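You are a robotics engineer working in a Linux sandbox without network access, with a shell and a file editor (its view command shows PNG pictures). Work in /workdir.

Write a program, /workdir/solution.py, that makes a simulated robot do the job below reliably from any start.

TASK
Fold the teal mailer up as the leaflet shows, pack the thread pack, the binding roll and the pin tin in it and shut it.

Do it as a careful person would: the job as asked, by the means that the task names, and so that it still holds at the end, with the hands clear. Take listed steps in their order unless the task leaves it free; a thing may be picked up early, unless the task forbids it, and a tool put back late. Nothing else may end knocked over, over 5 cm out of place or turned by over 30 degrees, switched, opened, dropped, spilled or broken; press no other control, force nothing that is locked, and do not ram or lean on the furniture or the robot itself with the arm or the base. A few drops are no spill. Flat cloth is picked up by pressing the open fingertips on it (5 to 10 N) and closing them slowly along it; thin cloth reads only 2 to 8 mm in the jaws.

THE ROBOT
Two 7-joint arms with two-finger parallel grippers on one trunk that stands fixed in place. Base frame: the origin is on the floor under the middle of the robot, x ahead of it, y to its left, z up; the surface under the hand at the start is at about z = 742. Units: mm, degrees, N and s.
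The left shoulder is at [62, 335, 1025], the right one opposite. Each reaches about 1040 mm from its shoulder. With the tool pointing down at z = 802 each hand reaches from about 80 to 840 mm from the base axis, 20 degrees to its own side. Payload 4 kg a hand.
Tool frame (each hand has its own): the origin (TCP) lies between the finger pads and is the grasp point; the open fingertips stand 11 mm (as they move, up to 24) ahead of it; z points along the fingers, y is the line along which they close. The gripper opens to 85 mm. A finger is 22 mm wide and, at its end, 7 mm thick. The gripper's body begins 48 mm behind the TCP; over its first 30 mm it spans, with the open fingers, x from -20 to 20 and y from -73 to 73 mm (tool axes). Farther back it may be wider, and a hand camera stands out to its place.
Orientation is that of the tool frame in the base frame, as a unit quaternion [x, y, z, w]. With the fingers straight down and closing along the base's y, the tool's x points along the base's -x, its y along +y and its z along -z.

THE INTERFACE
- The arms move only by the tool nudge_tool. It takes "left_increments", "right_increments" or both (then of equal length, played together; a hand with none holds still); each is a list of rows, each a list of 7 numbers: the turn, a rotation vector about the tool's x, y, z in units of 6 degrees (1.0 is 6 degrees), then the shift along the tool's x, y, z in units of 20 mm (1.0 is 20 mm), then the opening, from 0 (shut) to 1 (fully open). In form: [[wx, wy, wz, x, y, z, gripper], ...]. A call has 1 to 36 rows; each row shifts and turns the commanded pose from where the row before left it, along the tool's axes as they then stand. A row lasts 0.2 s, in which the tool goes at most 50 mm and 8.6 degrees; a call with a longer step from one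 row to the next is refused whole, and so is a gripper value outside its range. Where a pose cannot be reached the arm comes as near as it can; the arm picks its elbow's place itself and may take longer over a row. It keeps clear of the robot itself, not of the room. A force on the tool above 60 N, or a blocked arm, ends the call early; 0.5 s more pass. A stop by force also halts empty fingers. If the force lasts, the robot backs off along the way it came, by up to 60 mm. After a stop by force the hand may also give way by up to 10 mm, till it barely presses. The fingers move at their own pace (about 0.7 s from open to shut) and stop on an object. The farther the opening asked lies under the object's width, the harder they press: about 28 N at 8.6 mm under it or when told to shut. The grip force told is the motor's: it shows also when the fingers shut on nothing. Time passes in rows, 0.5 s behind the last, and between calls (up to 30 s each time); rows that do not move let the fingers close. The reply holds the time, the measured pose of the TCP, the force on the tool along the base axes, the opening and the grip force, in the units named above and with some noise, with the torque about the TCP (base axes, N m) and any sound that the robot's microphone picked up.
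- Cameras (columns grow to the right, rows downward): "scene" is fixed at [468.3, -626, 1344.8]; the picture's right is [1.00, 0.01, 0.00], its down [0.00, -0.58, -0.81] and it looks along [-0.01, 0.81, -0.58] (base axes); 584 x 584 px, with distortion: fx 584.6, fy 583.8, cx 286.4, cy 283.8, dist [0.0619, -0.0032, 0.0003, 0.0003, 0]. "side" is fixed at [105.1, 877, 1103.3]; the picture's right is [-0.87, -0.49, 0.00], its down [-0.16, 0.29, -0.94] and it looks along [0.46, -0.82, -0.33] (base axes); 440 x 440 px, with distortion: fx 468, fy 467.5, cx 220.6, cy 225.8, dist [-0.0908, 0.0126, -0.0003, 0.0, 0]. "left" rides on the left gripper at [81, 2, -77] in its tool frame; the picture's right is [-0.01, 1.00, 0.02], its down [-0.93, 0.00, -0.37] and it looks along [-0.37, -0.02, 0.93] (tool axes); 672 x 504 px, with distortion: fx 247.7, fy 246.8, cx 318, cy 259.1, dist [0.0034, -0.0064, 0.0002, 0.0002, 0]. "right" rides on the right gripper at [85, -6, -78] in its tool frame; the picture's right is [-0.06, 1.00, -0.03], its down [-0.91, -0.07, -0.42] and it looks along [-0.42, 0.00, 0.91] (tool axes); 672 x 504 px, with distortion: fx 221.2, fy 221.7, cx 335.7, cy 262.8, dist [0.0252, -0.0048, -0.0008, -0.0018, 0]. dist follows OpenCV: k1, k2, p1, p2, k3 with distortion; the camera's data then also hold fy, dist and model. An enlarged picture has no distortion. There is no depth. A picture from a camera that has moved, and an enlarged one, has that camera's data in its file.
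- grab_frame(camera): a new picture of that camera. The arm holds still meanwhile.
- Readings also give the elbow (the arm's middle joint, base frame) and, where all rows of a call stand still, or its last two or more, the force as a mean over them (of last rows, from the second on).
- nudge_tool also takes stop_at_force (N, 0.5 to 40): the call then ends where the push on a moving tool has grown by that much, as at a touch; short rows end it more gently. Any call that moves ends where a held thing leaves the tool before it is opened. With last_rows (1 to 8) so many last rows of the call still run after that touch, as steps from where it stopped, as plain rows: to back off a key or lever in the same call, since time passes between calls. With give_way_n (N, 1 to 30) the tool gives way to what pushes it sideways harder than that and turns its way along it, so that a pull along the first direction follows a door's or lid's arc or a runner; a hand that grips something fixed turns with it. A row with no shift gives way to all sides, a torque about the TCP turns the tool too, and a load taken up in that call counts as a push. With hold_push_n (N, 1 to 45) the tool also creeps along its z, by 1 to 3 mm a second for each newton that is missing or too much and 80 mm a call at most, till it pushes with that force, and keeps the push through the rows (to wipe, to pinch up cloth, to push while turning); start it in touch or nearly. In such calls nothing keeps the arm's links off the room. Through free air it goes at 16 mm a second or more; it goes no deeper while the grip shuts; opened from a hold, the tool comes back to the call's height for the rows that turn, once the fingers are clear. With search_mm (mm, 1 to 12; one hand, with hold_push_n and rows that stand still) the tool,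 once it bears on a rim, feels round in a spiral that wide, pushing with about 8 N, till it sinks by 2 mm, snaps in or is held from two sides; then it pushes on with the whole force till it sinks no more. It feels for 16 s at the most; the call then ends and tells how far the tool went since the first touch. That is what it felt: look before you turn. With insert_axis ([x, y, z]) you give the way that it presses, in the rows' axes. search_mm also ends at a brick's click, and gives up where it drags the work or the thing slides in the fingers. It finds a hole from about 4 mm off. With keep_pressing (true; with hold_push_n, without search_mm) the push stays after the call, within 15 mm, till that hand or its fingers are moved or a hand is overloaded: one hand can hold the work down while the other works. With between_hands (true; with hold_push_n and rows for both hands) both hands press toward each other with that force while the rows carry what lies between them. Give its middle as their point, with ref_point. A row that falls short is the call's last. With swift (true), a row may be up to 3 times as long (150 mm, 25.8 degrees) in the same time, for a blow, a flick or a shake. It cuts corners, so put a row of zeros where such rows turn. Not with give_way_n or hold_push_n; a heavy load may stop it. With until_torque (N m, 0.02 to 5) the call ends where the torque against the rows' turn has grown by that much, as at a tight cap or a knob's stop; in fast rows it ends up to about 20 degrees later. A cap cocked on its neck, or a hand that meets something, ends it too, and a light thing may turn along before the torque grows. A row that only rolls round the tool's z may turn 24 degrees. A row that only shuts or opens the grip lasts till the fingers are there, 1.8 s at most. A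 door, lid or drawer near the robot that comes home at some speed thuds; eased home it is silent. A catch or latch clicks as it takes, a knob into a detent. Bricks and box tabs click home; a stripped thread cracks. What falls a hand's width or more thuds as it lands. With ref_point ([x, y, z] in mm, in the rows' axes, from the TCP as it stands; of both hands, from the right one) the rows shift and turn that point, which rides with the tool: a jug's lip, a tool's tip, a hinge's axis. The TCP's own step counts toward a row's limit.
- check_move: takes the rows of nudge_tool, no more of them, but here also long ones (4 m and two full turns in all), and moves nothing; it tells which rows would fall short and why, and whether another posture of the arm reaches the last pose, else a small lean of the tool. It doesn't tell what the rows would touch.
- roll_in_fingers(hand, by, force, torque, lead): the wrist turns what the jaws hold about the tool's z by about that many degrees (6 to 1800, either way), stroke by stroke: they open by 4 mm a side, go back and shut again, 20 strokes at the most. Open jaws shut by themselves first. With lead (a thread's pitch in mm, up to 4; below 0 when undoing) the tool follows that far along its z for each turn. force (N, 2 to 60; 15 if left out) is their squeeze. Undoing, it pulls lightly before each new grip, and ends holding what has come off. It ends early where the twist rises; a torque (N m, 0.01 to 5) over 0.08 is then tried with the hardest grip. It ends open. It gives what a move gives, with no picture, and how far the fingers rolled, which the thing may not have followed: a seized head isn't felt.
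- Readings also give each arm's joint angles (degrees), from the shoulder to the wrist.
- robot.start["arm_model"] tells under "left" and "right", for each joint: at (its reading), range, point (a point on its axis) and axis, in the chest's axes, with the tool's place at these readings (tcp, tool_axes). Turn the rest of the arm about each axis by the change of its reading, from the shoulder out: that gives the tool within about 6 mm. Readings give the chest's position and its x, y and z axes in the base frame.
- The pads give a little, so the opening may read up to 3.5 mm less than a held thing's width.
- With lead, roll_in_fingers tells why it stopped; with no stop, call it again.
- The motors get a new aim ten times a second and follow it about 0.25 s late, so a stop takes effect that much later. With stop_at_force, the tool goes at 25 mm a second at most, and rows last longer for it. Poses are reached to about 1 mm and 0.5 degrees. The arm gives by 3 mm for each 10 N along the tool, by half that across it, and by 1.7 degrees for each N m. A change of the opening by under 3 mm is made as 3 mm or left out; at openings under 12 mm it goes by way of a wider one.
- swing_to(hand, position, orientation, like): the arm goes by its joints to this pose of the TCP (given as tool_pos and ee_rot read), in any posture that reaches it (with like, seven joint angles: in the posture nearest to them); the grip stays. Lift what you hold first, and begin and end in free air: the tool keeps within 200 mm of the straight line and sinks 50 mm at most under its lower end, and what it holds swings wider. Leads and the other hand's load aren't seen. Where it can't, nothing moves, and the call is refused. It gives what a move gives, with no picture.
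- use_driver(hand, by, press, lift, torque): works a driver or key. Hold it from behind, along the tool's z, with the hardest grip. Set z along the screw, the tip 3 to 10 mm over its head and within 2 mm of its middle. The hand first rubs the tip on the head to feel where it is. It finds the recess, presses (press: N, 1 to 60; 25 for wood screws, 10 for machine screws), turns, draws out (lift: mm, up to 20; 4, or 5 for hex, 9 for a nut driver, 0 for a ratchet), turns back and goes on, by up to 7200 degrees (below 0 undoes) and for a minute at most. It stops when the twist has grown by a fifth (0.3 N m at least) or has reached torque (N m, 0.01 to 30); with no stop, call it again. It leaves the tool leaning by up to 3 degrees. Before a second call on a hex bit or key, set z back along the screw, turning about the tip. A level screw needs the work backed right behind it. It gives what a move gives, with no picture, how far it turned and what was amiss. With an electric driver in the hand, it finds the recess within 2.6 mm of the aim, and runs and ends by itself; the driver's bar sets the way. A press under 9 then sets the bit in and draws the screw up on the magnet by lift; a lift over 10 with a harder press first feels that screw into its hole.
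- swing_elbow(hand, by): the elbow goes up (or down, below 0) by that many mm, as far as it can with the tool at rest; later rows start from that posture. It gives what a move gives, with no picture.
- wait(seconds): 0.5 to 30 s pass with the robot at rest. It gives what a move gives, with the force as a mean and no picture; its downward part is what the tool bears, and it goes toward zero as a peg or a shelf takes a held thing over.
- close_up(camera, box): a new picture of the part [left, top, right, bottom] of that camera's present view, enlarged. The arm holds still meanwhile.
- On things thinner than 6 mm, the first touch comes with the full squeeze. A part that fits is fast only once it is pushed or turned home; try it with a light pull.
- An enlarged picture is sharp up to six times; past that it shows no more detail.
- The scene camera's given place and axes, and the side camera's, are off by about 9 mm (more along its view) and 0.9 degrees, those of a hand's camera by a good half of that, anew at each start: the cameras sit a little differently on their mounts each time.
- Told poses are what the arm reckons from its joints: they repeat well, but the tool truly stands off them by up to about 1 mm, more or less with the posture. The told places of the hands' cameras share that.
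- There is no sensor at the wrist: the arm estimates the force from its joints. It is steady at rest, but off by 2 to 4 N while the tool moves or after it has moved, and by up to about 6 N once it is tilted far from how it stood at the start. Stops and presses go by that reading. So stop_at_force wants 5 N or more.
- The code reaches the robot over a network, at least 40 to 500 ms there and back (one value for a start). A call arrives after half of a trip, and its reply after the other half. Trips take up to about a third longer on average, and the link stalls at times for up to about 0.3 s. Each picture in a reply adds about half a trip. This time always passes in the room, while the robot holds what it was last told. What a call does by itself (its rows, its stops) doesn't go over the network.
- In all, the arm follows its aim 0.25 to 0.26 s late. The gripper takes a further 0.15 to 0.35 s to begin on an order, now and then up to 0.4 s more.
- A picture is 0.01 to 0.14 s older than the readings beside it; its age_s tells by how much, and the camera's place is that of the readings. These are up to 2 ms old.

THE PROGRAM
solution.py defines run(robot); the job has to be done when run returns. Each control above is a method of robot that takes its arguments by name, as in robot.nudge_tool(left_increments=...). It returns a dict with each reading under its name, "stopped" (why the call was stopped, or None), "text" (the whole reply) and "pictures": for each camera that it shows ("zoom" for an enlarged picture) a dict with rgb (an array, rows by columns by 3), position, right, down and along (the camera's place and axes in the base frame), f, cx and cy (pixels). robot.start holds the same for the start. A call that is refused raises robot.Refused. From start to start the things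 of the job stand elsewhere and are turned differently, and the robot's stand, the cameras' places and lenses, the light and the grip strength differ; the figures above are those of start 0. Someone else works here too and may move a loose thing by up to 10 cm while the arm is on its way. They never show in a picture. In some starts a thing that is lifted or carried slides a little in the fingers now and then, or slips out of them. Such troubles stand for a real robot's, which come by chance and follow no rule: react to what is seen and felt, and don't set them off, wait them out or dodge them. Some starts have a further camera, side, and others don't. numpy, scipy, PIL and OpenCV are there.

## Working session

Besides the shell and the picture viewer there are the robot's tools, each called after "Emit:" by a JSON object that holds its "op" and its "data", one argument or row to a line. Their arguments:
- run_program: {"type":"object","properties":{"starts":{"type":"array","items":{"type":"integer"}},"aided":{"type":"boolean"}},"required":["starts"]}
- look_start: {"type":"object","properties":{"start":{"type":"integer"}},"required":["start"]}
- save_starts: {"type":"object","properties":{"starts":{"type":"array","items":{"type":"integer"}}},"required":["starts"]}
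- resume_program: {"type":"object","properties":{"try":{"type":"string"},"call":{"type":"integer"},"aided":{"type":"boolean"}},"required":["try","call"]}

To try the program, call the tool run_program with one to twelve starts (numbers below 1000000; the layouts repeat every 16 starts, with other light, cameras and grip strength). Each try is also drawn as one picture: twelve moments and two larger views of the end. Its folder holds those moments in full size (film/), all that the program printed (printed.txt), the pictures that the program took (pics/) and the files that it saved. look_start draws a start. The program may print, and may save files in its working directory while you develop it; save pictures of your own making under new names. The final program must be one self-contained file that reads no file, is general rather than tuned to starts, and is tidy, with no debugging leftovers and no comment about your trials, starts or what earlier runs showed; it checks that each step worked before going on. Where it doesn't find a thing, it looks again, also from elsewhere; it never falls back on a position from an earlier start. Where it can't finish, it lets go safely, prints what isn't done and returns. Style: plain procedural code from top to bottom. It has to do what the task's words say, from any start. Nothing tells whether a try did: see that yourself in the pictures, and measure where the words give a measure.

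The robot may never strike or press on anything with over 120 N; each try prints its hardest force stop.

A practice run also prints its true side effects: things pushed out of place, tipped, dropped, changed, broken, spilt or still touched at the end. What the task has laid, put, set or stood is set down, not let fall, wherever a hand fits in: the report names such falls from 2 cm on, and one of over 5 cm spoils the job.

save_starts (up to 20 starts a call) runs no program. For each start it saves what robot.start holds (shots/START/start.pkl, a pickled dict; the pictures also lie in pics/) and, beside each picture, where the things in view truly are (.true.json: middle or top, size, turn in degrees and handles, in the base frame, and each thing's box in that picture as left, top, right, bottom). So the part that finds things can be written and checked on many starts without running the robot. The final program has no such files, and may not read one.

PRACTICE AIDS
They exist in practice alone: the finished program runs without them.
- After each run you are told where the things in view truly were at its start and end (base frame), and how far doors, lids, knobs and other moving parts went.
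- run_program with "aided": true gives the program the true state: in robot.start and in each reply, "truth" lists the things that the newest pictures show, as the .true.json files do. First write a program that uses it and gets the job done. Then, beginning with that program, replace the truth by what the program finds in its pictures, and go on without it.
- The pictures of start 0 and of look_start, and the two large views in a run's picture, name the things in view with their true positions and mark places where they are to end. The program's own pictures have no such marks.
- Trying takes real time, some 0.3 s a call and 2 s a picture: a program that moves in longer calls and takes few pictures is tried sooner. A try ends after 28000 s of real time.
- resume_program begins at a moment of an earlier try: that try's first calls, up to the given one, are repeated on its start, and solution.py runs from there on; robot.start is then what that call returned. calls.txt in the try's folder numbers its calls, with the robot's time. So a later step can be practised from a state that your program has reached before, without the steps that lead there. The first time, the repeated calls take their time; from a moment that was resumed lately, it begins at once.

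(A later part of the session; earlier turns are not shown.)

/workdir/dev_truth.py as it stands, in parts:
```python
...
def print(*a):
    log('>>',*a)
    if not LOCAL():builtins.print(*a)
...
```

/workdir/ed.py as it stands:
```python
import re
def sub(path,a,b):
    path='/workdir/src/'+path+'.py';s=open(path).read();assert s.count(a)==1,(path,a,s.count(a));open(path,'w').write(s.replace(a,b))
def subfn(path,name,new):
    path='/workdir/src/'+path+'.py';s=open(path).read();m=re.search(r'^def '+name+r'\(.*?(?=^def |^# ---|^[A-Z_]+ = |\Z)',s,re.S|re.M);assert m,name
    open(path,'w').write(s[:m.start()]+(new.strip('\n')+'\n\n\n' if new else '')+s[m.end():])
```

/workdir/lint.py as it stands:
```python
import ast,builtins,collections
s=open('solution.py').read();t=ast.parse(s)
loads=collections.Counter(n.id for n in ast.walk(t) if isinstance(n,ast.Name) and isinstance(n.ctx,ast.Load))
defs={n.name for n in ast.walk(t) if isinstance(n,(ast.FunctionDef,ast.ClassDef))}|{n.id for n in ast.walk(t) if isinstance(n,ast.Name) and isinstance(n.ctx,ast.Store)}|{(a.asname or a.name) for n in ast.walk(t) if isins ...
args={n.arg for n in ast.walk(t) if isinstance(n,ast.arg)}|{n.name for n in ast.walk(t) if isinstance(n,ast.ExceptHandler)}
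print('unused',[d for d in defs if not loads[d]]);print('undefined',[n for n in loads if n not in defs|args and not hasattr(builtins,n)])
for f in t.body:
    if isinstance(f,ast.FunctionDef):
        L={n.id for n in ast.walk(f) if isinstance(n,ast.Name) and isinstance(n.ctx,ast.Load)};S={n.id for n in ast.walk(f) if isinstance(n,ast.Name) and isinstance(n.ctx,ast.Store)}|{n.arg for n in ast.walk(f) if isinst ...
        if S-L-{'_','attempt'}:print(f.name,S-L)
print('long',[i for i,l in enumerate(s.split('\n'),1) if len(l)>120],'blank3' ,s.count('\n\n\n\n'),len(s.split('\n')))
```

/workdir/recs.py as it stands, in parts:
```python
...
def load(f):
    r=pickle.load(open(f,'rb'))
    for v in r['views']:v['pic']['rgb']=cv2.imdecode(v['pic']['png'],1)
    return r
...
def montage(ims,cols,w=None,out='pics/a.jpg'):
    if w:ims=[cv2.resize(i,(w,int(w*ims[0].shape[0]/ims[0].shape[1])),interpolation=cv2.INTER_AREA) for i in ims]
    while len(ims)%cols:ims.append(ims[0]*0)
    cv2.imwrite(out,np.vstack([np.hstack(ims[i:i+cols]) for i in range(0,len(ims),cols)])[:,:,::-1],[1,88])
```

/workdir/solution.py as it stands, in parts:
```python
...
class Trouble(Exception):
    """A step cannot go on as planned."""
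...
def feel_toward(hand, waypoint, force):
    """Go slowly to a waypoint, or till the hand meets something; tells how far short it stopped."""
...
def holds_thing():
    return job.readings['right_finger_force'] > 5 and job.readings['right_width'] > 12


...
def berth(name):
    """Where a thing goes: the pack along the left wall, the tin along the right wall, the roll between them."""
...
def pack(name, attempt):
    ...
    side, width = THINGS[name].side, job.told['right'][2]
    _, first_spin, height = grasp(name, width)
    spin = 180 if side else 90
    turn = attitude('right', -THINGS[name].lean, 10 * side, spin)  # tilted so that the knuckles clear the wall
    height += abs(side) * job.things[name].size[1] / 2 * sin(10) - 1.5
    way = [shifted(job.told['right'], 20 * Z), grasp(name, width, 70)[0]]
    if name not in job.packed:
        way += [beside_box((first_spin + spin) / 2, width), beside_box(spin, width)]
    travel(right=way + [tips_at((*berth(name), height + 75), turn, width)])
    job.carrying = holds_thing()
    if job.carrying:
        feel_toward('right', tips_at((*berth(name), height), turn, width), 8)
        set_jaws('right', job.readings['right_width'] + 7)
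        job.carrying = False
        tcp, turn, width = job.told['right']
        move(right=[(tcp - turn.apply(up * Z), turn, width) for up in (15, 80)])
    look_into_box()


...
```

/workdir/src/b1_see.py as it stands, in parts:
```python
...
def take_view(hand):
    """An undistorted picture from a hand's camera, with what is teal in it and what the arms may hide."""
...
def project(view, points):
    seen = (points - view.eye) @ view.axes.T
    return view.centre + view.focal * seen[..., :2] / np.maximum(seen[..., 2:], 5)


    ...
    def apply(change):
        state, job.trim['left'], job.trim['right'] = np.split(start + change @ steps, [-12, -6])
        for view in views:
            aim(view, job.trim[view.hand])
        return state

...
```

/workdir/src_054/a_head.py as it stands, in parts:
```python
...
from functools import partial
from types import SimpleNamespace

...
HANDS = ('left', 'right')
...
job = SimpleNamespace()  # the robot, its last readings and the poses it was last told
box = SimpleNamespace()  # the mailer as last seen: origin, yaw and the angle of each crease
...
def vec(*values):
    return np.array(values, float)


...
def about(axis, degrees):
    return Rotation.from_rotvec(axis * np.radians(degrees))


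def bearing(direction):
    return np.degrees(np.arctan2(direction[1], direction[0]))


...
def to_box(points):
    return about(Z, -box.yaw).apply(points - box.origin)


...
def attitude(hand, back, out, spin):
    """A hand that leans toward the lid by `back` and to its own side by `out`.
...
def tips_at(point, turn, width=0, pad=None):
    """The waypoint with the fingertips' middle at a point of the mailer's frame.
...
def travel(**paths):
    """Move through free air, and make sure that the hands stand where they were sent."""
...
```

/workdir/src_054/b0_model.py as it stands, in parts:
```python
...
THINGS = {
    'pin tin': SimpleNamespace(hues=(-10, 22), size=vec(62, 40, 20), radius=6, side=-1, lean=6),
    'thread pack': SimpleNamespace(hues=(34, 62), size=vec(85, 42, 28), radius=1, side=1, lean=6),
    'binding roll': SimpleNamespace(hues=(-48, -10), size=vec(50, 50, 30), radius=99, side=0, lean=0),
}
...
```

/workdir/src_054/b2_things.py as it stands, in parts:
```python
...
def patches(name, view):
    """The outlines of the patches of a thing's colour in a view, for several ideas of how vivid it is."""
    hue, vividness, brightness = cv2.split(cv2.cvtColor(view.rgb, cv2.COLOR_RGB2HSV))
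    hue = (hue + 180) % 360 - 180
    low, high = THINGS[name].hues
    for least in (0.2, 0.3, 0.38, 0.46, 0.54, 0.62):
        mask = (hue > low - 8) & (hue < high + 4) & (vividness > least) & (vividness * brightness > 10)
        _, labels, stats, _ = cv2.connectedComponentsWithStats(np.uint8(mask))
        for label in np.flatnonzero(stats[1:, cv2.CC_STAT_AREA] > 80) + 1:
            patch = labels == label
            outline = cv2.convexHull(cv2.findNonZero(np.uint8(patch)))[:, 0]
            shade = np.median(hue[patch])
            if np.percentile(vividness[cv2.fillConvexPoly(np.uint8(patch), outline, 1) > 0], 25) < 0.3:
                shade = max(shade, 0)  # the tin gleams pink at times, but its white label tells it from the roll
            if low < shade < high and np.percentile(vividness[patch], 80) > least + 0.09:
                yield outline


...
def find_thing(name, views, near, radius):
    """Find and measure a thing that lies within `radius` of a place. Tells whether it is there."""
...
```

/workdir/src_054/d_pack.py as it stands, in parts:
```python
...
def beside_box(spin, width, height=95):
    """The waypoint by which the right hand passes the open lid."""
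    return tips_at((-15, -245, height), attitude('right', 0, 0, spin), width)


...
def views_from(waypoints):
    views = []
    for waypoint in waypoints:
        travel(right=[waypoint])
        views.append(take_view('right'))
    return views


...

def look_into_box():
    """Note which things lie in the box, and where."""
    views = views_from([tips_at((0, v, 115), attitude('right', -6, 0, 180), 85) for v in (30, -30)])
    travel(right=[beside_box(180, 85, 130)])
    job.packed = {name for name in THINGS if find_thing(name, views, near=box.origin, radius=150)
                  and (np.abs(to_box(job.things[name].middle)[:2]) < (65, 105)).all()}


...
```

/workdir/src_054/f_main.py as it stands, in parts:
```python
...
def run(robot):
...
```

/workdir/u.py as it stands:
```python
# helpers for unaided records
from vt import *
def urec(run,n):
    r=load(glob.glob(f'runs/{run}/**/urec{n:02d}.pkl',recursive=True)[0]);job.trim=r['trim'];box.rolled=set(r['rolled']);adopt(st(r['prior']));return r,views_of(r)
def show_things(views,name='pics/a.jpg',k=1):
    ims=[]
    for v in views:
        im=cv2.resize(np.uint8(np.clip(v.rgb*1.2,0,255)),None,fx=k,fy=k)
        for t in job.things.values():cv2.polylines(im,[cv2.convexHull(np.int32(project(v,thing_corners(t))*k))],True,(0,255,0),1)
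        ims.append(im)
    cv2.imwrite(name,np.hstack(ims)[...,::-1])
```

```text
truly, at the start (base frame, mm): teal mailer middle [429.0, 46.0, 751.0], turned -58.0 degrees; thread pack middle [541.0, -284.0, 766.0], turned -114.0 degrees; teal mailer inside top [432.0, 48.0, 752.0], turned -58.0 degrees; binding roll middle [474.0, -287.0, 769.0], turned 25.0 degrees; pin tin middle [629.0, -303.0, 763.0], turned -27.0 degrees; teal mailer front wall middle [354.0, -1.0, 751.0], turned to 0.0 degrees (shut 90.0, open 0.0); teal mailer left front ear middle [291.0, 103.0, 751.0], turned to -0.0 degrees (shut 90.0, open 0.0); teal mailer left outer wall middle [361.0, 155.0, 751.0], turned to -0.0 degrees (shut 90.0, open 0.0); teal mailer left wall top middle [344.0, 182.0, 751.0], turned to 0.0 degrees (shut 90.0, open 0.0); teal mailer back wall middle [504.0, 93.0, 751.0], turned to -0.0 degrees (shut 90.0, open 0.0); teal mailer right front ear middle [419.0, -103.0, 751.0], turned to -0.0 degrees (shut 90.0, open 0.0); teal mailer left back ear middle [439.0, 195.0, 751.0], turned to 0.0 degrees (shut 90.0, open 0.0); teal mailer right outer wall middle [496.0, -63.0, 751.0], turned to -0.0 degrees (shut 90.0, open 0.0); teal mailer left inner wall middle [327.0, 210.0, 751.0], turned to 0.0 degrees (shut 90.0, open 0.0); teal mailer right wall top middle [514.0, -91.0, 751.0], turned to 0.0 degrees (shut 90.0, open 0.0); teal mailer right back ear middle [567.0, -11.0, 751.0], turned to 0.0 degrees (shut 90.0, open 0.0)
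truly, at the end (base frame, mm): teal mailer middle [432.0, 219.0, 751.0], turned -79.0 degrees; thread pack middle [421.0, 273.0, 766.0], turned 12.0 degrees; teal mailer inside top [436.0, 220.0, 752.0], turned -79.0 degrees; binding roll middle [425.0, 217.0, 768.0], turned 20.0 degrees; pin tin middle [448.0, 166.0, 762.0], turned 11.0 degrees; teal mailer left wall top middle [413.0, 312.0, 810.0], turned to 86.9 degrees (shut 90.0, open 0.0); teal mailer right wall top middle [451.0, 126.0, 810.0], turned to 84.5 degrees (shut 90.0, open 0.0); teal mailer right front ear middle [418.0, 119.0, 779.0], turned to 89.5 degrees (shut 90.0, open 0.0); teal mailer left outer wall middle [412.0, 316.0, 781.0], turned to 89.5 degrees (shut 90.0, open 0.0); teal mailer left back ear middle [445.0, 319.0, 779.0], turned to 89.5 degrees (shut 90.0, open 0.0); teal mailer left lid wing middle [415.0, 305.0, 786.0], turned to 89.0 degrees (shut 90.0, open 0.0); teal mailer right outer wall middle [451.0, 123.0, 781.0], turned to 89.6 degrees (shut 90.0, open 0.0); teal mailer left inner wall middle [414.0, 309.0, 781.0], turned to 92.4 degrees (shut 90.0, open 0.0); teal mailer right lid wing middle [449.0, 134.0, 786.0], turned to 89.0 degrees (shut 90.0, open 0.0); teal mailer right inner wall middle [450.0, 130.0, 782.0], turned to 94.8 degrees (shut 90.0, open 0.0); teal mailer left front ear middle [380.0, 306.0, 779.0], turned to 89.5 degrees (shut 90.0, open 0.0)
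truly, parts that move: teal mailer front wall turns from 90 (shut) to 0 (open) degrees: 0 at the start, 0 to 142.3 on the way, 89.3 at the end; teal mailer left front ear turns from 90 (shut) to 0 (open) degrees: -0 at the start, -2.4 to 169.7 on the way, 89.5 at the end; teal mailer left outer wall turns from 90 (shut) to 0 (open) degrees: -0 at the start, -0 to 90.5 on the way, 89.5 at the end; teal mailer left wall top turns from 90 (shut) to 0 (open) degrees: 0 at the start, 0 to 99 on the way, 86.9 at the end; teal mailer back wall turns from 90 (shut) to 0 (open) degrees: -0 at the start, -0 to 141.6 on the way, 91 at the end; teal mailer right front ear turns from 90 (shut) to 0 (open) degrees: -0 at the start, -7.2 to 168.9 on the way, 89.5 at the end; teal mailer left back ear turns from 90 (shut) to 0 (open) degrees: 0 at the start, -6.7 to 168.7 on the way, 89.5 at the end; teal mailer right outer wall turns from 90 (shut) to 0 (open) degrees: -0 at the start, -0 to 90.4 on the way, 89.6 at the end
The mailer is folded, packed and shut.

start 207: the program ran to its end; ended at 732 s after 401 calls; force stops 0; side effects: none; picture: runs/054_start207/film.png
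truly, at the start (base frame, mm): teal mailer middle [457.0, 170.0, 744.0], turned -66.0 degrees; thread pack middle [405.0, -175.0, 761.0], turned -93.0 degrees; teal mailer inside top [460.0, 172.0, 746.0], turned -66.0 degrees; binding roll middle [396.0, -93.0, 762.0], turned 36.0 degrees; pin tin middle [373.0, -267.0, 756.0], turned 144.0 degrees; order tray middle [392.0, -186.0, 748.0], turned 3.0 degrees; teal mailer front wall middle [376.0, 134.0, 744.0], turned to 0.0 degrees (shut 90.0, open 0.0); teal mailer right inner wall middle [536.0, -6.0, 744.0], turned to 0.0 degrees (shut 90.0, open 0.0); teal mailer back wall middle [538.0, 207.0, 744.0], turned to -0.0 degrees (shut 90.0, open 0.0); teal mailer right outer wall middle [510.0, 54.0, 744.0], turned to -0.0 degrees (shut 90.0, open 0.0); teal mailer right front ear middle [427.0, 24.0, 744.0], turned to -0.0 degrees (shut 90.0, open 0.0); teal mailer right wall top middle [523.0, 24.0, 744.0], turned to 0.0 degrees (shut 90.0, open 0.0); teal mailer left outer wall middle [404.0, 287.0, 744.0], turned to -0.0 degrees (shut 90.0, open 0.0); teal mailer left front ear middle [328.0, 245.0, 744.0], turned to -0.0 degrees (shut 90.0, open 0.0); teal mailer right back ear middle [586.0, 96.0, 744.0], turned to 0.0 degrees (shut 90.0, open 0.0); teal mailer left wall top middle [391.0, 317.0, 744.0], turned to 0.0 degrees (shut 90.0, open 0.0)
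truly, at the end (base frame, mm): teal mailer middle [443.0, 224.0, 744.0], turned -79.0 degrees; thread pack middle [438.0, 280.0, 760.0], turned 12.0 degrees; teal mailer inside top [447.0, 225.0, 746.0], turned -79.0 degrees; binding roll middle [436.0, 223.0, 761.0], turned 2.0 degrees; pin tin middle [459.0, 172.0, 755.0], turned -169.0 degrees; teal mailer left wall top middle [425.0, 318.0, 803.0], turned to 85.8 degrees (shut 90.0, open 0.0); teal mailer right wall top middle [462.0, 131.0, 803.0], turned to 89.6 degrees (shut 90.0, open 0.0); teal mailer right front ear middle [430.0, 125.0, 773.0], turned to 89.5 degrees (shut 90.0, open 0.0); teal mailer left outer wall middle [424.0, 321.0, 774.0], turned to 89.5 degrees (shut 90.0, open 0.0); teal mailer left back ear middle [456.0, 324.0, 772.0], turned to 89.5 degrees (shut 90.0, open 0.0); teal mailer right outer wall middle [463.0, 128.0, 774.0], turned to 89.5 degrees (shut 90.0, open 0.0); teal mailer left lid wing middle [427.0, 310.0, 779.0], turned to 89.0 degrees (shut 90.0, open 0.0); teal mailer left inner wall middle [425.0, 314.0, 775.0], turned to 93.5 degrees (shut 90.0, open 0.0); teal mailer right lid wing middle [461.0, 139.0, 779.0], turned to 89.0 degrees (shut 90.0, open 0.0); teal mailer right inner wall middle [461.0, 135.0, 774.0], turned to 89.7 degrees (shut 90.0, open 0.0); teal mailer left front ear middle [392.0, 311.0, 773.0], turned to 89.5 degrees (shut 90.0, open 0.0)
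truly, parts that move: teal mailer front wall turns from 90 (shut) to 0 (open) degrees: 0 at the start, 0 to 144.1 on the way, 89.3 at the end; teal mailer right inner wall turns from 90 (shut) to 0 (open) degrees: 0 at the start, 0 to 109.7 on the way, 89.7 at the end; teal mailer back wall turns from 90 (shut) to 0 (open) degrees: -0 at the start, -0 to 141.7 on the way, 90.9 at the end; teal mailer right outer wall turns from 90 (shut) to 0 (open) degrees: -0 at the start, -0 to 90.4 on the way, 89.5 at the end; teal mailer right front ear turns from 90 (shut) to 0 (open) degrees: -0 at the start, -13.1 to 165.8 on the way, 89.5 at the end; teal mailer right wall top turns from 90 (shut) to 0 (open) degrees: 0 at the start, -0.3 to 99.5 on the way, 89.6 at the end; teal mailer left outer wall turns from 90 (shut) to 0 (open) degrees: -0 at the start, -0 to 90.8 on the way, 89.5 at the end; teal mailer left front ear turns from 90 (shut) to 0 (open) degrees: -0 at the start, -5.7 to 168.5 on the way, 89.5 at the end
The mailer is folded, packed and shut.

start 208: the program ran to its end; ended at 710 s after 426 calls; force stops 0; side effects: none; picture: runs/054_start208/film.png
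truly, at the start (base frame, mm): teal mailer middle [373.0, 242.0, 744.0], turned -93.0 degrees; thread pack middle [588.0, -123.0, 760.0], turned -33.0 degrees; teal mailer inside top [377.0, 242.0, 745.0], turned -93.0 degrees; binding roll middle [605.0, -203.0, 760.0], turned 21.0 degrees; pin tin middle [566.0, -18.0, 757.0], turned -5.0 degrees; order tray middle [596.0, -107.0, 748.0], turned -162.0 degrees; teal mailer left back ear middle [468.0, 358.0, 744.0], turned to 0.0 degrees (shut 90.0, open 0.0); teal mailer left lid wing middle [556.0, 340.0, 744.0], turned to 0.0 degrees (shut 90.0, open 0.0); teal mailer left outer wall middle [381.0, 370.0, 744.0], turned to -0.0 degrees (shut 90.0, open 0.0); teal mailer back wall middle [462.0, 237.0, 744.0], turned to -0.0 degrees (shut 90.0, open 0.0); teal mailer left wall top middle [383.0, 403.0, 744.0], turned to 0.0 degrees (shut 90.0, open 0.0); teal mailer lid middle [548.0, 232.0, 744.0], turned to -0.0 degrees (shut 90.0, open 0.0); teal mailer left inner wall middle [385.0, 435.0, 744.0], turned to 0.0 degrees (shut 90.0, open 0.0); teal mailer tuck flap middle [632.0, 227.0, 744.0], turned to -0.0 degrees (shut 90.0, open 0.0); teal mailer left front ear middle [294.0, 368.0, 744.0], turned to -0.0 degrees (shut 90.0, open 0.0); teal mailer right inner wall middle [362.0, 49.0, 744.0], turned to 0.0 degrees (shut 90.0, open 0.0)
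truly, at the end (base frame, mm): teal mailer middle [407.0, 222.0, 744.0], turned -78.0 degrees; thread pack middle [399.0, 275.0, 759.0], turned 13.0 degrees; teal mailer inside top [411.0, 223.0, 745.0], turned -78.0 degrees; binding roll middle [401.0, 219.0, 759.0], turned 9.0 degrees; pin tin middle [422.0, 168.0, 756.0], turned 12.0 degrees; teal mailer left wall top middle [387.0, 315.0, 803.0], turned to 81.7 degrees (shut 90.0, open 0.0); teal mailer right wall top middle [428.0, 129.0, 803.0], turned to 85.9 degrees (shut 90.0, open 0.0); teal mailer right front ear middle [395.0, 122.0, 772.0], turned to 89.5 degrees (shut 90.0, open 0.0); teal mailer left back ear middle [418.0, 322.0, 772.0], turned to 89.5 degrees (shut 90.0, open 0.0); teal mailer left outer wall middle [386.0, 318.0, 773.0], turned to 89.6 degrees (shut 90.0, open 0.0); teal mailer right outer wall middle [428.0, 126.0, 773.0], turned to 89.5 degrees (shut 90.0, open 0.0); teal mailer left inner wall middle [387.0, 311.0, 775.0], turned to 97.5 degrees (shut 90.0, open 0.0); teal mailer left lid wing middle [389.0, 307.0, 779.0], turned to 91.5 degrees (shut 90.0, open 0.0); teal mailer right lid wing middle [426.0, 137.0, 779.0], turned to 89.0 degrees (shut 90.0, open 0.0); teal mailer right inner wall middle [427.0, 133.0, 774.0], turned to 93.4 degrees (shut 90.0, open 0.0); teal mailer left front ear middle [354.0, 308.0, 772.0], turned to 89.5 degrees (shut 90.0, open 0.0)
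truly, parts that move: teal mailer left back ear turns from 90 (shut) to 0 (open) degrees: 0 at the start, -6.7 to 166.4 on the way, 89.5 at the end; teal mailer left lid wing turns from 90 (shut) to 0 (open) degrees: 0 at the start, 0 to 169.5 on the way, 91.5 at the end; teal mailer left outer wall turns from 90 (shut) to 0 (open) degrees: -0 at the start, -0 to 90.5 on the way, 89.6 at the end; teal mailer back wall turns from 90 (shut) to 0 (open) degrees: -0 at the start, -0 to 141.7 on the way, 90.8 at the end; teal mailer left wall top turns from 90 (shut) to 0 (open) degrees: 0 at the start, 0 to 98.1 on the way, 81.7 at the end; teal mailer lid turns from 90 (shut) to 0 (open) degrees: -0 at the start, -2.1 to 91.5 on the way, 91.5 at the end; teal mailer left inner wall turns from 90 (shut) to 0 (open) degrees: 0 at the start, 0 to 108.9 on the way, 97.5 at the end; teal mailer tuck flap turns from 90 (shut) to 0 (open) degrees: -0 at the start, -1.6 to 113.7 on the way, 88 at the end
The mailer is folded, packed and shut.

start 209: the program ran to its end; ended at 807 s after 510 calls; force stops 0; side effects: none; picture: runs/054_start209/film.png
truly, at the start (base frame, mm): teal mailer middle [460.0, 225.0, 751.0], turned -78.0 degrees; thread pack middle [643.0, -171.0, 768.0], turned -175.0 degrees; teal mailer inside top [464.0, 225.0, 753.0], turned -78.0 degrees; binding roll middle [655.0, -231.0, 768.0], turned 104.0 degrees; pin tin middle [641.0, -81.0, 763.0], turned -148.0 degrees; order tray middle [647.0, -162.0, 756.0], turned -167.0 degrees; teal mailer back wall middle [547.0, 242.0, 751.0], turned to -0.0 degrees (shut 90.0, open 0.0); teal mailer right inner wall middle [498.0, 35.0, 751.0], turned to 0.0 degrees (shut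 90.0, open 0.0); teal mailer left outer wall middle [434.0, 350.0, 751.0], turned to -0.0 degrees (shut 90.0, open 0.0); teal mailer left back ear middle [521.0, 361.0, 751.0], turned to 0.0 degrees (shut 90.0, open 0.0); teal mailer front wall middle [373.0, 207.0, 751.0], turned to -0.0 degrees (shut 90.0, open 0.0); teal mailer left wall top middle [428.0, 382.0, 751.0], turned to 0.0 degrees (shut 90.0, open 0.0); teal mailer left front ear middle [350.0, 326.0, 751.0], turned to -0.0 degrees (shut 90.0, open 0.0); teal mailer right wall top middle [492.0, 67.0, 751.0], turned to 0.0 degrees (shut 90.0, open 0.0); teal mailer lid middle [632.0, 260.0, 751.0], turned to -0.0 degrees (shut 90.0, open 0.0); teal mailer right outer wall middle [485.0, 99.0, 751.0], turned to -0.0 degrees (shut 90.0, open 0.0)
truly, at the end (base frame, mm): teal mailer middle [435.0, 223.0, 751.0], turned -81.0 degrees; thread pack middle [430.0, 278.0, 767.0], turned -171.0 degrees; teal mailer inside top [439.0, 224.0, 753.0], turned -81.0 degrees; binding roll middle [426.0, 225.0, 767.0], turned 94.0 degrees; pin tin middle [447.0, 174.0, 763.0], turned -171.0 degrees; teal mailer left lid wing middle [476.0, 339.0, 869.0], turned to 8.6 degrees (shut 90.0, open 0.0); teal mailer right lid wing middle [513.0, 125.0, 869.0], turned to -0.2 degrees (shut 90.0, open 0.0); teal mailer left wall top middle [420.0, 317.0, 811.0], turned to 80.2 degrees (shut 90.0, open 0.0); teal mailer right wall top middle [449.0, 129.0, 811.0], turned to 87.6 degrees (shut 90.0, open 0.0); teal mailer right front ear middle [417.0, 124.0, 780.0], turned to 89.5 degrees (shut 90.0, open 0.0); teal mailer left outer wall middle [420.0, 320.0, 781.0], turned to 89.6 degrees (shut 90.0, open 0.0); teal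 mailer right outer wall middle [450.0, 126.0, 781.0], turned to 89.5 degrees (shut 90.0, open 0.0); teal mailer left back ear middle [453.0, 322.0, 780.0], turned to 89.5 degrees (shut 90.0, open 0.0); teal mailer left inner wall middle [421.0, 313.0, 783.0], turned to 99.0 degrees (shut 90.0, open 0.0); teal mailer tuck flap middle [499.0, 233.0, 951.0], turned to 0.0 degrees (shut 90.0, open 0.0); teal mailer right inner wall middle [449.0, 133.0, 782.0], turned to 91.7 degrees (shut 90.0, open 0.0)
truly, parts that move: teal mailer back wall turns from 90 (shut) to 0 (open) degrees: -0 at the start, -0 to 141 on the way, 89.4 at the end; teal mailer right inner wall turns from 90 (shut) to 0 (open) degrees: 0 at the start, 0 to 108.2 on the way, 91.7 at the end; teal mailer left outer wall turns from 90 (shut) to 0 (open) degrees: -0 at the start, -0 to 90.5 on the way, 89.6 at the end; teal mailer left back ear turns from 90 (shut) to 0 (open) degrees: 0 at the start, -6 to 169 on the way, 89.5 at the end; teal mailer front wall turns from 90 (shut) to 0 (open) degrees: -0 at the start, -0 to 141.2 on the way, 90.2 at the end; teal mailer left wall top turns from 90 (shut) to 0 (open) degrees: 0 at the start, 0 to 98.2 on the way, 80.2 at the end; teal mailer left front ear turns from 90 (shut) to 0 (open) degrees: -0 at the start, -1.3 to 168.3 on the way, 89.5 at the end; teal mailer right wall top turns from 90 (shut) to 0 (open) degrees: 0 at the start, -0.2 to 99.6 on the way, 87.6 at the end
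Trying again: a finger met something beside the thread pack
Trying again: not to be seen: binding roll
Trying again: not to be seen: binding roll
Trying again: not to be seen: binding roll
Trying again: not to be seen: binding roll
Stopped: it did not hold after 5 tries. Not done: pack the binding roll, fold the right wing, fold the left wing, fold the tuck flap, shut the lid, press the lid home.
```

```bash
cd /workdir
ls runs/054_start209/pics | tail -100 | grep png | tr '\n' ' ' | cut -c1-900; echo; ls runs/054_start194/pics | grep png | tail -42 | tr '\n' ' '; cat $(ls runs/054_start209/pics/*.json | tail -1) | tr -d ' \n' | cut -c1-500
```

```text
377_right.png 379_right.png 382_right.png 384_right.png 386_right.png 389_right.png 397_right.png 399_right.png 403_left.png 404_right.png 408_right.png 411_right.png 413_right.png 415_right.png 425_right.png 427_right.png 432_left.png 433_right.png 437_right.png 439_right.png 442_right.png 444_right.png 446_right.png 448_right.png 461_left.png 462_right.png 466_right.png 468_right.png 471_right.png 474_right.png 476_right.png 479_right.png 492_left.png 493_right.png 498_right.png 500_right.png 505_right.png 507_right.png 509_right.png 511_right.png 523_left.png 524_right.png 530_right.png 532_right.png 536_right.png 538_right.png 540_right.png 542_right.png 554_left.png 555_right.png 

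301_right.png 305_right.png 308_right.png 310_right.png 312_right.png 320_right.png 323_right.png 328_left.png 329_right.png 333_right.png 335_right.png 337_right.png 350_left.png 351_right.png 355_right.png 357_right.png 360_right.png 362_right.png 364_right.png 366_right.png 375_right.png 377_right.png 381_left.png 382_right.png 387_left.png 388_right.png 398_left.png 399_right.png 403_left.png 404_right.png 415_left.png 416_right.png 420_left.png 421_right.png 433_left.png 434_right.png 438_left.png 439_right.png 450_left.png 451_right.png 461_left.png 462_right.png {"position":[410.3,-15.8,1030.7],"right":[0.9997,0.0223,-0.0136],"down":[0.0127,-0.8697,-0.4935],"along":[-0.0228,0.4932,-0.8696],"f":245.8,"cx":345.0,"cy":241.7,"fy":245.1,"dist":[0.0396,-0.0008,-0.0011,-0.0016,0],"model":"radial","age_s":0.031}
```

```bash
cd /workdir && cat >> u.py <<'EOF'
import json
def pview(run,n,hand='right'):
    p=json.load(open(f'runs/{run}/pics/{n:03d}_{hand}.json'));p['rgb']=cv2.imread(f'runs/{run}/pics/{n:03d}_{hand}.png')[...,::-1].copy()
    s={}
    for h in HANDS:s.update({h+'_tool_pos':[0,0,5000],h+'_ee_rot':[0,1,0,0],h+'_width':85,h+'_elbow':[0,0,5400]})
    job.robot.v=dict(st=s,pic=p);return take_view(hand)
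job.trim={h:np.zeros(6) for h in HANDS}
EOF
python3 - <<'EOF'
from u import *
ims=[]
for run,ns,o,c in(('054_start209',(425,427),(435,223,750),(426,225,767)),('054_start194',(335,337),(437,217,749),(669,-43,768))):
    box.origin=vec(*o);box.yaw=9
    for n in ns:
        v=pview(run,n);im=np.uint8(np.clip(v.rgb*1.2,0,255)).copy();x,y=np.int32(project(v,vec(*c)+14*Z))
        hsv=cv2.cvtColor(v.rgb,cv2.COLOR_RGB2HSV)[y-18:y+18,x-18:x+18].reshape(-1,3);hsv[:,0]=(hsv[:,0]+180)%360-180;print(run,n,np.percentile(hsv*(1,100,1),[10,50,90],axis=0).T.ravel())
        for ol in patches('binding roll',v):cv2.polylines(im,[ol],True,(0,255,0),1)
        ims.append(im)
montage(ims,2,500)
EOF
```

```text
054_start209 425 [-43.4 -40.2 -35.7  47.4  53.3  58.1 146.1 160.2 180.6]
054_start209 427 [-43.3 -40.1 -36.   47.8  53.7  58.6 135.9 149.4 166.2]
054_start194 335 [-32.6 -29.5 -24.   49.4  55.4  59.2 146.6 169.6 188.6]
054_start194 337 [ 21.3  44.4  76.7   1.    1.6   2.3 186.8 195.4 200.7]
```

View /workdir/pics/a.jpg

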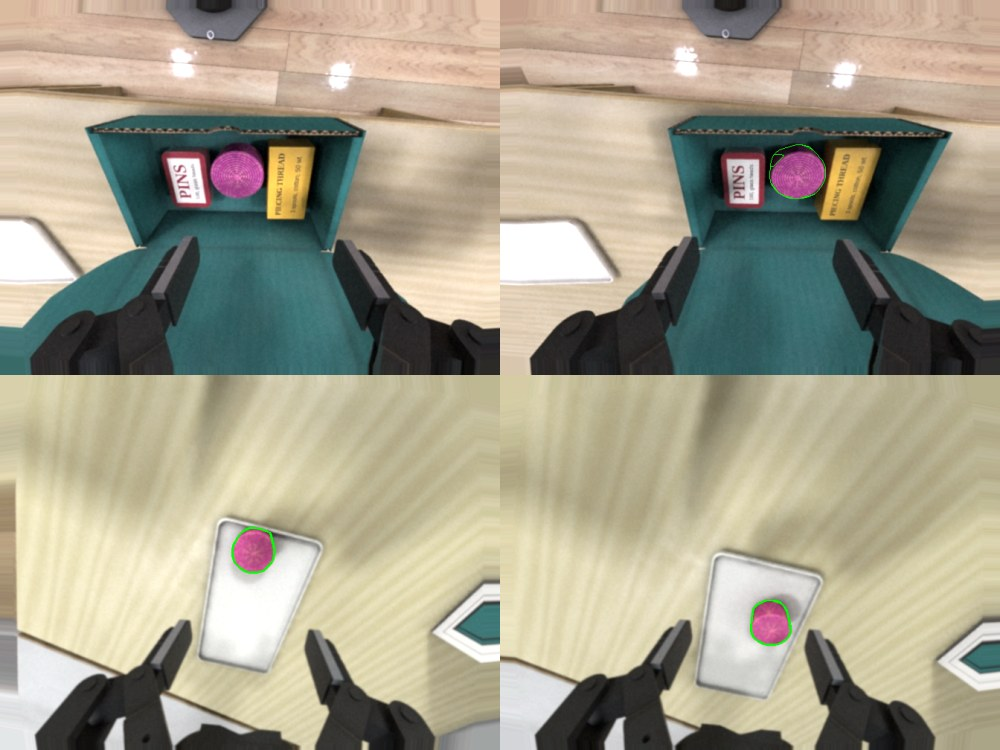

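```bash
cd /workdir && python3 - <<'EOF'
from ed import *
sub('b2_things',"for several ideas of how vivid it is.","for several ideas of its hue and how vivid it is.")
sub('b2_things',"""    for least in (0.2, 0.3, 0.38, 0.46, 0.54, 0.62):
        mask = (hue > low - 8) & (hue < high + 4) &""","""    for least, cast in product((0.2, 0.3, 0.38, 0.46, 0.54, 0.62), (0, -13, 11)):
        mask = (hue > low + cast - 8) & (hue < high + cast + 4) &""")
sub('a_head',"from types import","from itertools import product\nfrom types import")
sub('b0_model',"hues=(-48, -10)","hues=(-60, -10)")
subfn('d_pack','look_into_box','''
def look_into_box(attempt):
    """Note which things lie in the box, and where. Each attempt looks from other places."""
    views = views_from([tips_at((0, v - 7 * attempt, 115), attitude('right', -6, 0, 180), 85) for v in (30, -30)])
    travel(right=[beside_box(180, 85, 130)])
    job.packed = {name for name in THINGS
                  if any(find_thing(name, some, near=box.origin, radius=150) for some in (views, views[:1], views[1:]))
                  and (np.abs(to_box(job.things[name].middle)[:2]) < (65, 105)).all()}
''')
s=open('src/d_pack.py').read().replace('look_into_box()','look_into_box(attempt)');open('src/d_pack.py','w').write(s)
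EOF
cat > t6.py <<'EOF'
# all in-box looks of clean/unaided runs: are the things found with both views?
from u import *
from multiprocessing import Pool
def one(run):
    J={int(os.path.basename(f)[:3]):json.load(open(f)) for f in glob.glob(f'runs/{run}/pics/*_right.json') if 'true' not in f};N=sorted(J);out=[]
    for a,b in zip(N,N[1:]):
        pa,pb=vec(*J[a]['position']),vec(*J[b]['position']);d=pa-pb
        if b-a<=3 and abs(np.linalg.norm(d)-60)<2 and abs(d[2])<2 and pa[1]>150:
            box.yaw=bearing(d)-90;box.origin=(pa+pb)/2+about(Z,box.yaw).apply((92,0,-195));V_=[pview(run,a),pview(run,b)];s='';t0=time.time()
            for k in THINGS:
                if find_thing(k,V_,box.origin,150):t=job.things[k];s+=f'{k[0]}{t.misfit:.1f}'
            out.append(s)
    return run[:3]+run[-4:]+' '+' '.join(out)+f' {time.time()-t0:.0f}s'
if __name__=='__main__':print('\n'.join(Pool(2).map(one,[d[5:] for d in sorted(glob.glob('runs/*')) if re.search(sys.argv[1],d[5:])],1)))
EOF
python3 t6.py '^(047|048|054)'; python3 - <<'EOF'
from u import *
for n in(36,40):
    r,V_=urec('048_start161',n);find_thing('binding roll',V_,*r['args'][1:]);t=job.things['binding roll'];print(t.middle,t.size)
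EOF
```

```text
[ 654.9 -231.2  767.5] [50.2 50.2 29.1]
[ 655.2 -239.2  766.8] [51.3 51.3 28.3]multiprocessing.pool.RemoteTraceback: 
"""
Traceback (most recent call last):
  File "/workdir/t6.py", line 13, in one
    return run[:3]+run[-4:]+' '+' '.join(out)+f' {time.time()-t0:.0f}s'
                                                              ^^
UnboundLocalError: cannot access local variable 't0' where it is not associated with a value
"""

The above exception was the direct cause of the following exception:

Traceback (most recent call last):
  File "/workdir/t6.py", line 14, in <module>
    if __name__=='__main__':print('\n'.join(Pool(2).map(one,[d[5:] for d in sorted(glob.glob('runs/*')) if re.search(sys.argv[1],d[5:])],1)))
                                            ~~~~~~~~~~~^^^^^^^^^^^^^^^^^^^^^^^^^^^^^^^^^^^^^^^^^^^^^^^^^^^^^^^^^^^^^^^^^^^^^^^^^^^^^^^^^^^^
UnboundLocalError: cannot access local variable 't0' where it is not associated with a value
```

```bash
cd /workdir && timeout 570 python3 t5.py '^(04[57])' 2>&1 | tail -22 | cut -c1-150
```

```text
047_start130 3 far thread pack [ -6.4  -5.   -1.  -11.8  -5.6  -2.7  -0.4   2.2   0.9]
047_start130 31 far thread pack [-3.6 -3.7 -1.2 -7.6 -5.4 -2.7 -0.6  2.   1. ]
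047_start142 33 still True True
047_start142 39 box binding roll [ 1.   1.7 -1.6  0.   3.4  3.4 -4.   0.7  1.6]
far pin tin 19 [ 0.9 -0.2 -1.   0.3 -1.7 -1.1  0.1  0.5  0.6] [0.9 1.1 0.9 1.8 2.3 1.3 1.2 0.1]
far thread pack 20 [ 0.1 -0.4 -1.2 -0.5 -1.6 -0.7 -0.6  0.7  1. ] [1.9 1.5 0.4 3.2 2.1 1.  0.9 0.5]
far binding roll 19 [ 0.8  0.  -1.5  0.  -0.2 -0.2 -1.3  0.4  0.5] [0.7 0.6 0.6 0.  1.5 1.5 0.9 0.1]
near pin tin 9 [ 0.5  0.3 -0.5 -0.6 -0.9 -0.6 -0.1  0.6  1.3] [0.7 0.5 1.3 0.7 1.8 1.  1.2 0.1]
near thread pack 10 [ 0.4  0.8 -0.6 -0.1 -1.1 -0.4 -0.7  0.4  2. ] [0.6 0.5 0.9 0.2 1.2 0.6 1.2 0.1]
near binding roll 9 [ 0.3  0.3 -1.   0.  -0.4 -0.4 -0.5  0.3  1.2] [0.4 0.4 0.7 0.  1.  1.  1.2 0.1]
box pin tin 24 [ 1.   0.1  0.2  2.  -2.1 -1.4 -0.5  1.   1.5] [0.9 0.6 0.6 0.5 0.8 0.6 1.2 0.1]
box thread pack 21 [ 0.9  1.1 -0.4 -0.2 -0.1  0.1 -1.1  0.5  2. ] [0.8 0.7 0.8 0.4 1.  0.3 0.8 0.1]
box binding roll 9 [ 0.5  0.9 -0.4  0.   1.2  1.2 -2.8  0.7  1.2] [0.7 0.7 1.4 0.  0.9 0.9 0.8 0.1]
```

```bash
cd /workdir && sed -i 's/;N=sorted(J);out=\[\]/;N=sorted(J);out=[];t0=time.time()/; s/b-a<=3 and abs(np.linalg.norm(d)-60)<2 and abs(d\[2\])<2/b-a<=4 and abs(np.linalg.norm(d)-60)<4 and abs(d[2])<5/' t6.py && timeout 570 python3 t6.py '^(047|048|054)'
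```

```text
047t130 p1.0 p1.0t0.6 p1.2t0.5b0.6 5s
047t131 p0.9 p0.9t0.4 p1.0t0.5b0.8 4s
047t133 p0.9 p0.9t0.5 p0.9t0.6b0.6 5s
047t139 p1.0 p1.0t0.7 p1.1t0.6b0.8 4s
047t140 p1.3 p1.1t0.7 p1.1t0.7b0.8 5s
047t142 p1.0 p0.9t0.5 p1.0t0.6b0.7 6s
048t160 p1.0 p1.0t0.7 p1.1t0.5b0.8 7s
048t161 p1.2 p1.0t0.4 p1.1t0.4b0.7 6s
048t164 p0.9 p1.0t0.5 p1.0t0.4b0.7 5s
048t166 p1.0 p1.0t0.5 p1.1t0.5b0.7 5s
048t167 p0.9 p0.9t0.5 p1.0t0.6b0.6 5s
048t168 p0.8 p0.9t0.4 p1.1t0.5b0.7 5s
048t169 p0.9 p0.9t0.5 p0.9t0.5b0.5 4s
048t170 p0.9 p0.9t0.4 p0.9t0.5b0.6 5s
048t173  0s
048t175 p1.1 p1.1t0.6 p1.1t0.7b0.8 5s
054t194 p0.9 p0.9t0.6 p0.9t0.7 p1.1t0.7b1.1 5s
054t195 p0.9 p1.0t0.5 p1.0t0.4b0.7 4s
054t196 p0.9 p0.9t0.5 p0.9t0.5b0.6 6s
054t197 p0.9 p1.0t0.9 p1.0t1.0b0.7 7s
054t198 p0.9 p1.0t0.4 p1.0t0.5b0.6 6s
054t203 p0.9 p0.9t0.5 p0.9t0.4b0.6 5s
054t204 p0.9 p0.9t0.6 p0.9t0.8b0.8 5s
054t205 p1.0 p0.9t0.4 p1.0t0.4b0.6 5s
054t206 p0.9 p0.9t0.6 p1.0t0.6b0.7 5s
054t207 p1.0 p1.0t0.5 p1.0t0.6b0.8 5s
054t208 p1.1 p1.1t0.6 p1.2t0.6b0.9 5s
054t209 p1.0 p1.0 p1.0t0.4 p1.0t0.5b1.0 p1.0t0.6b0.9 p1.0t0.5b1.1 p1.1t0.5b1.1 p1.2t0.5b0.9 3s
```

```bash
cd /workdir && python3 - <<'EOF'
from ed import *
sub('d_pack',"""    travel(right=way + [tips_at((*berth(name), height + 75), turn, width)])
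""","""    way += [tips_at((*berth(name), height + 75), turn, width)]
    travel(right=way)
""")
sub('d_pack',"""        feel_toward('right', tips_at((*berth(name), height), turn, width), 8)
""","""        if feel_toward('right', tips_at((*berth(name), height), turn, width), 8) > 10 + job.leeway and holds_thing():
            travel(right=way[::-1])
            raise Trouble(f'the {name} does not go down into the box')
""")
EOF
./mk; python3 lint.py; rm -rf src_055; cp -r src src_055; cp solution.py sol_055.py
```

```text
unused ['_', 'run']
undefined []
long [] blank3 0 1486
```

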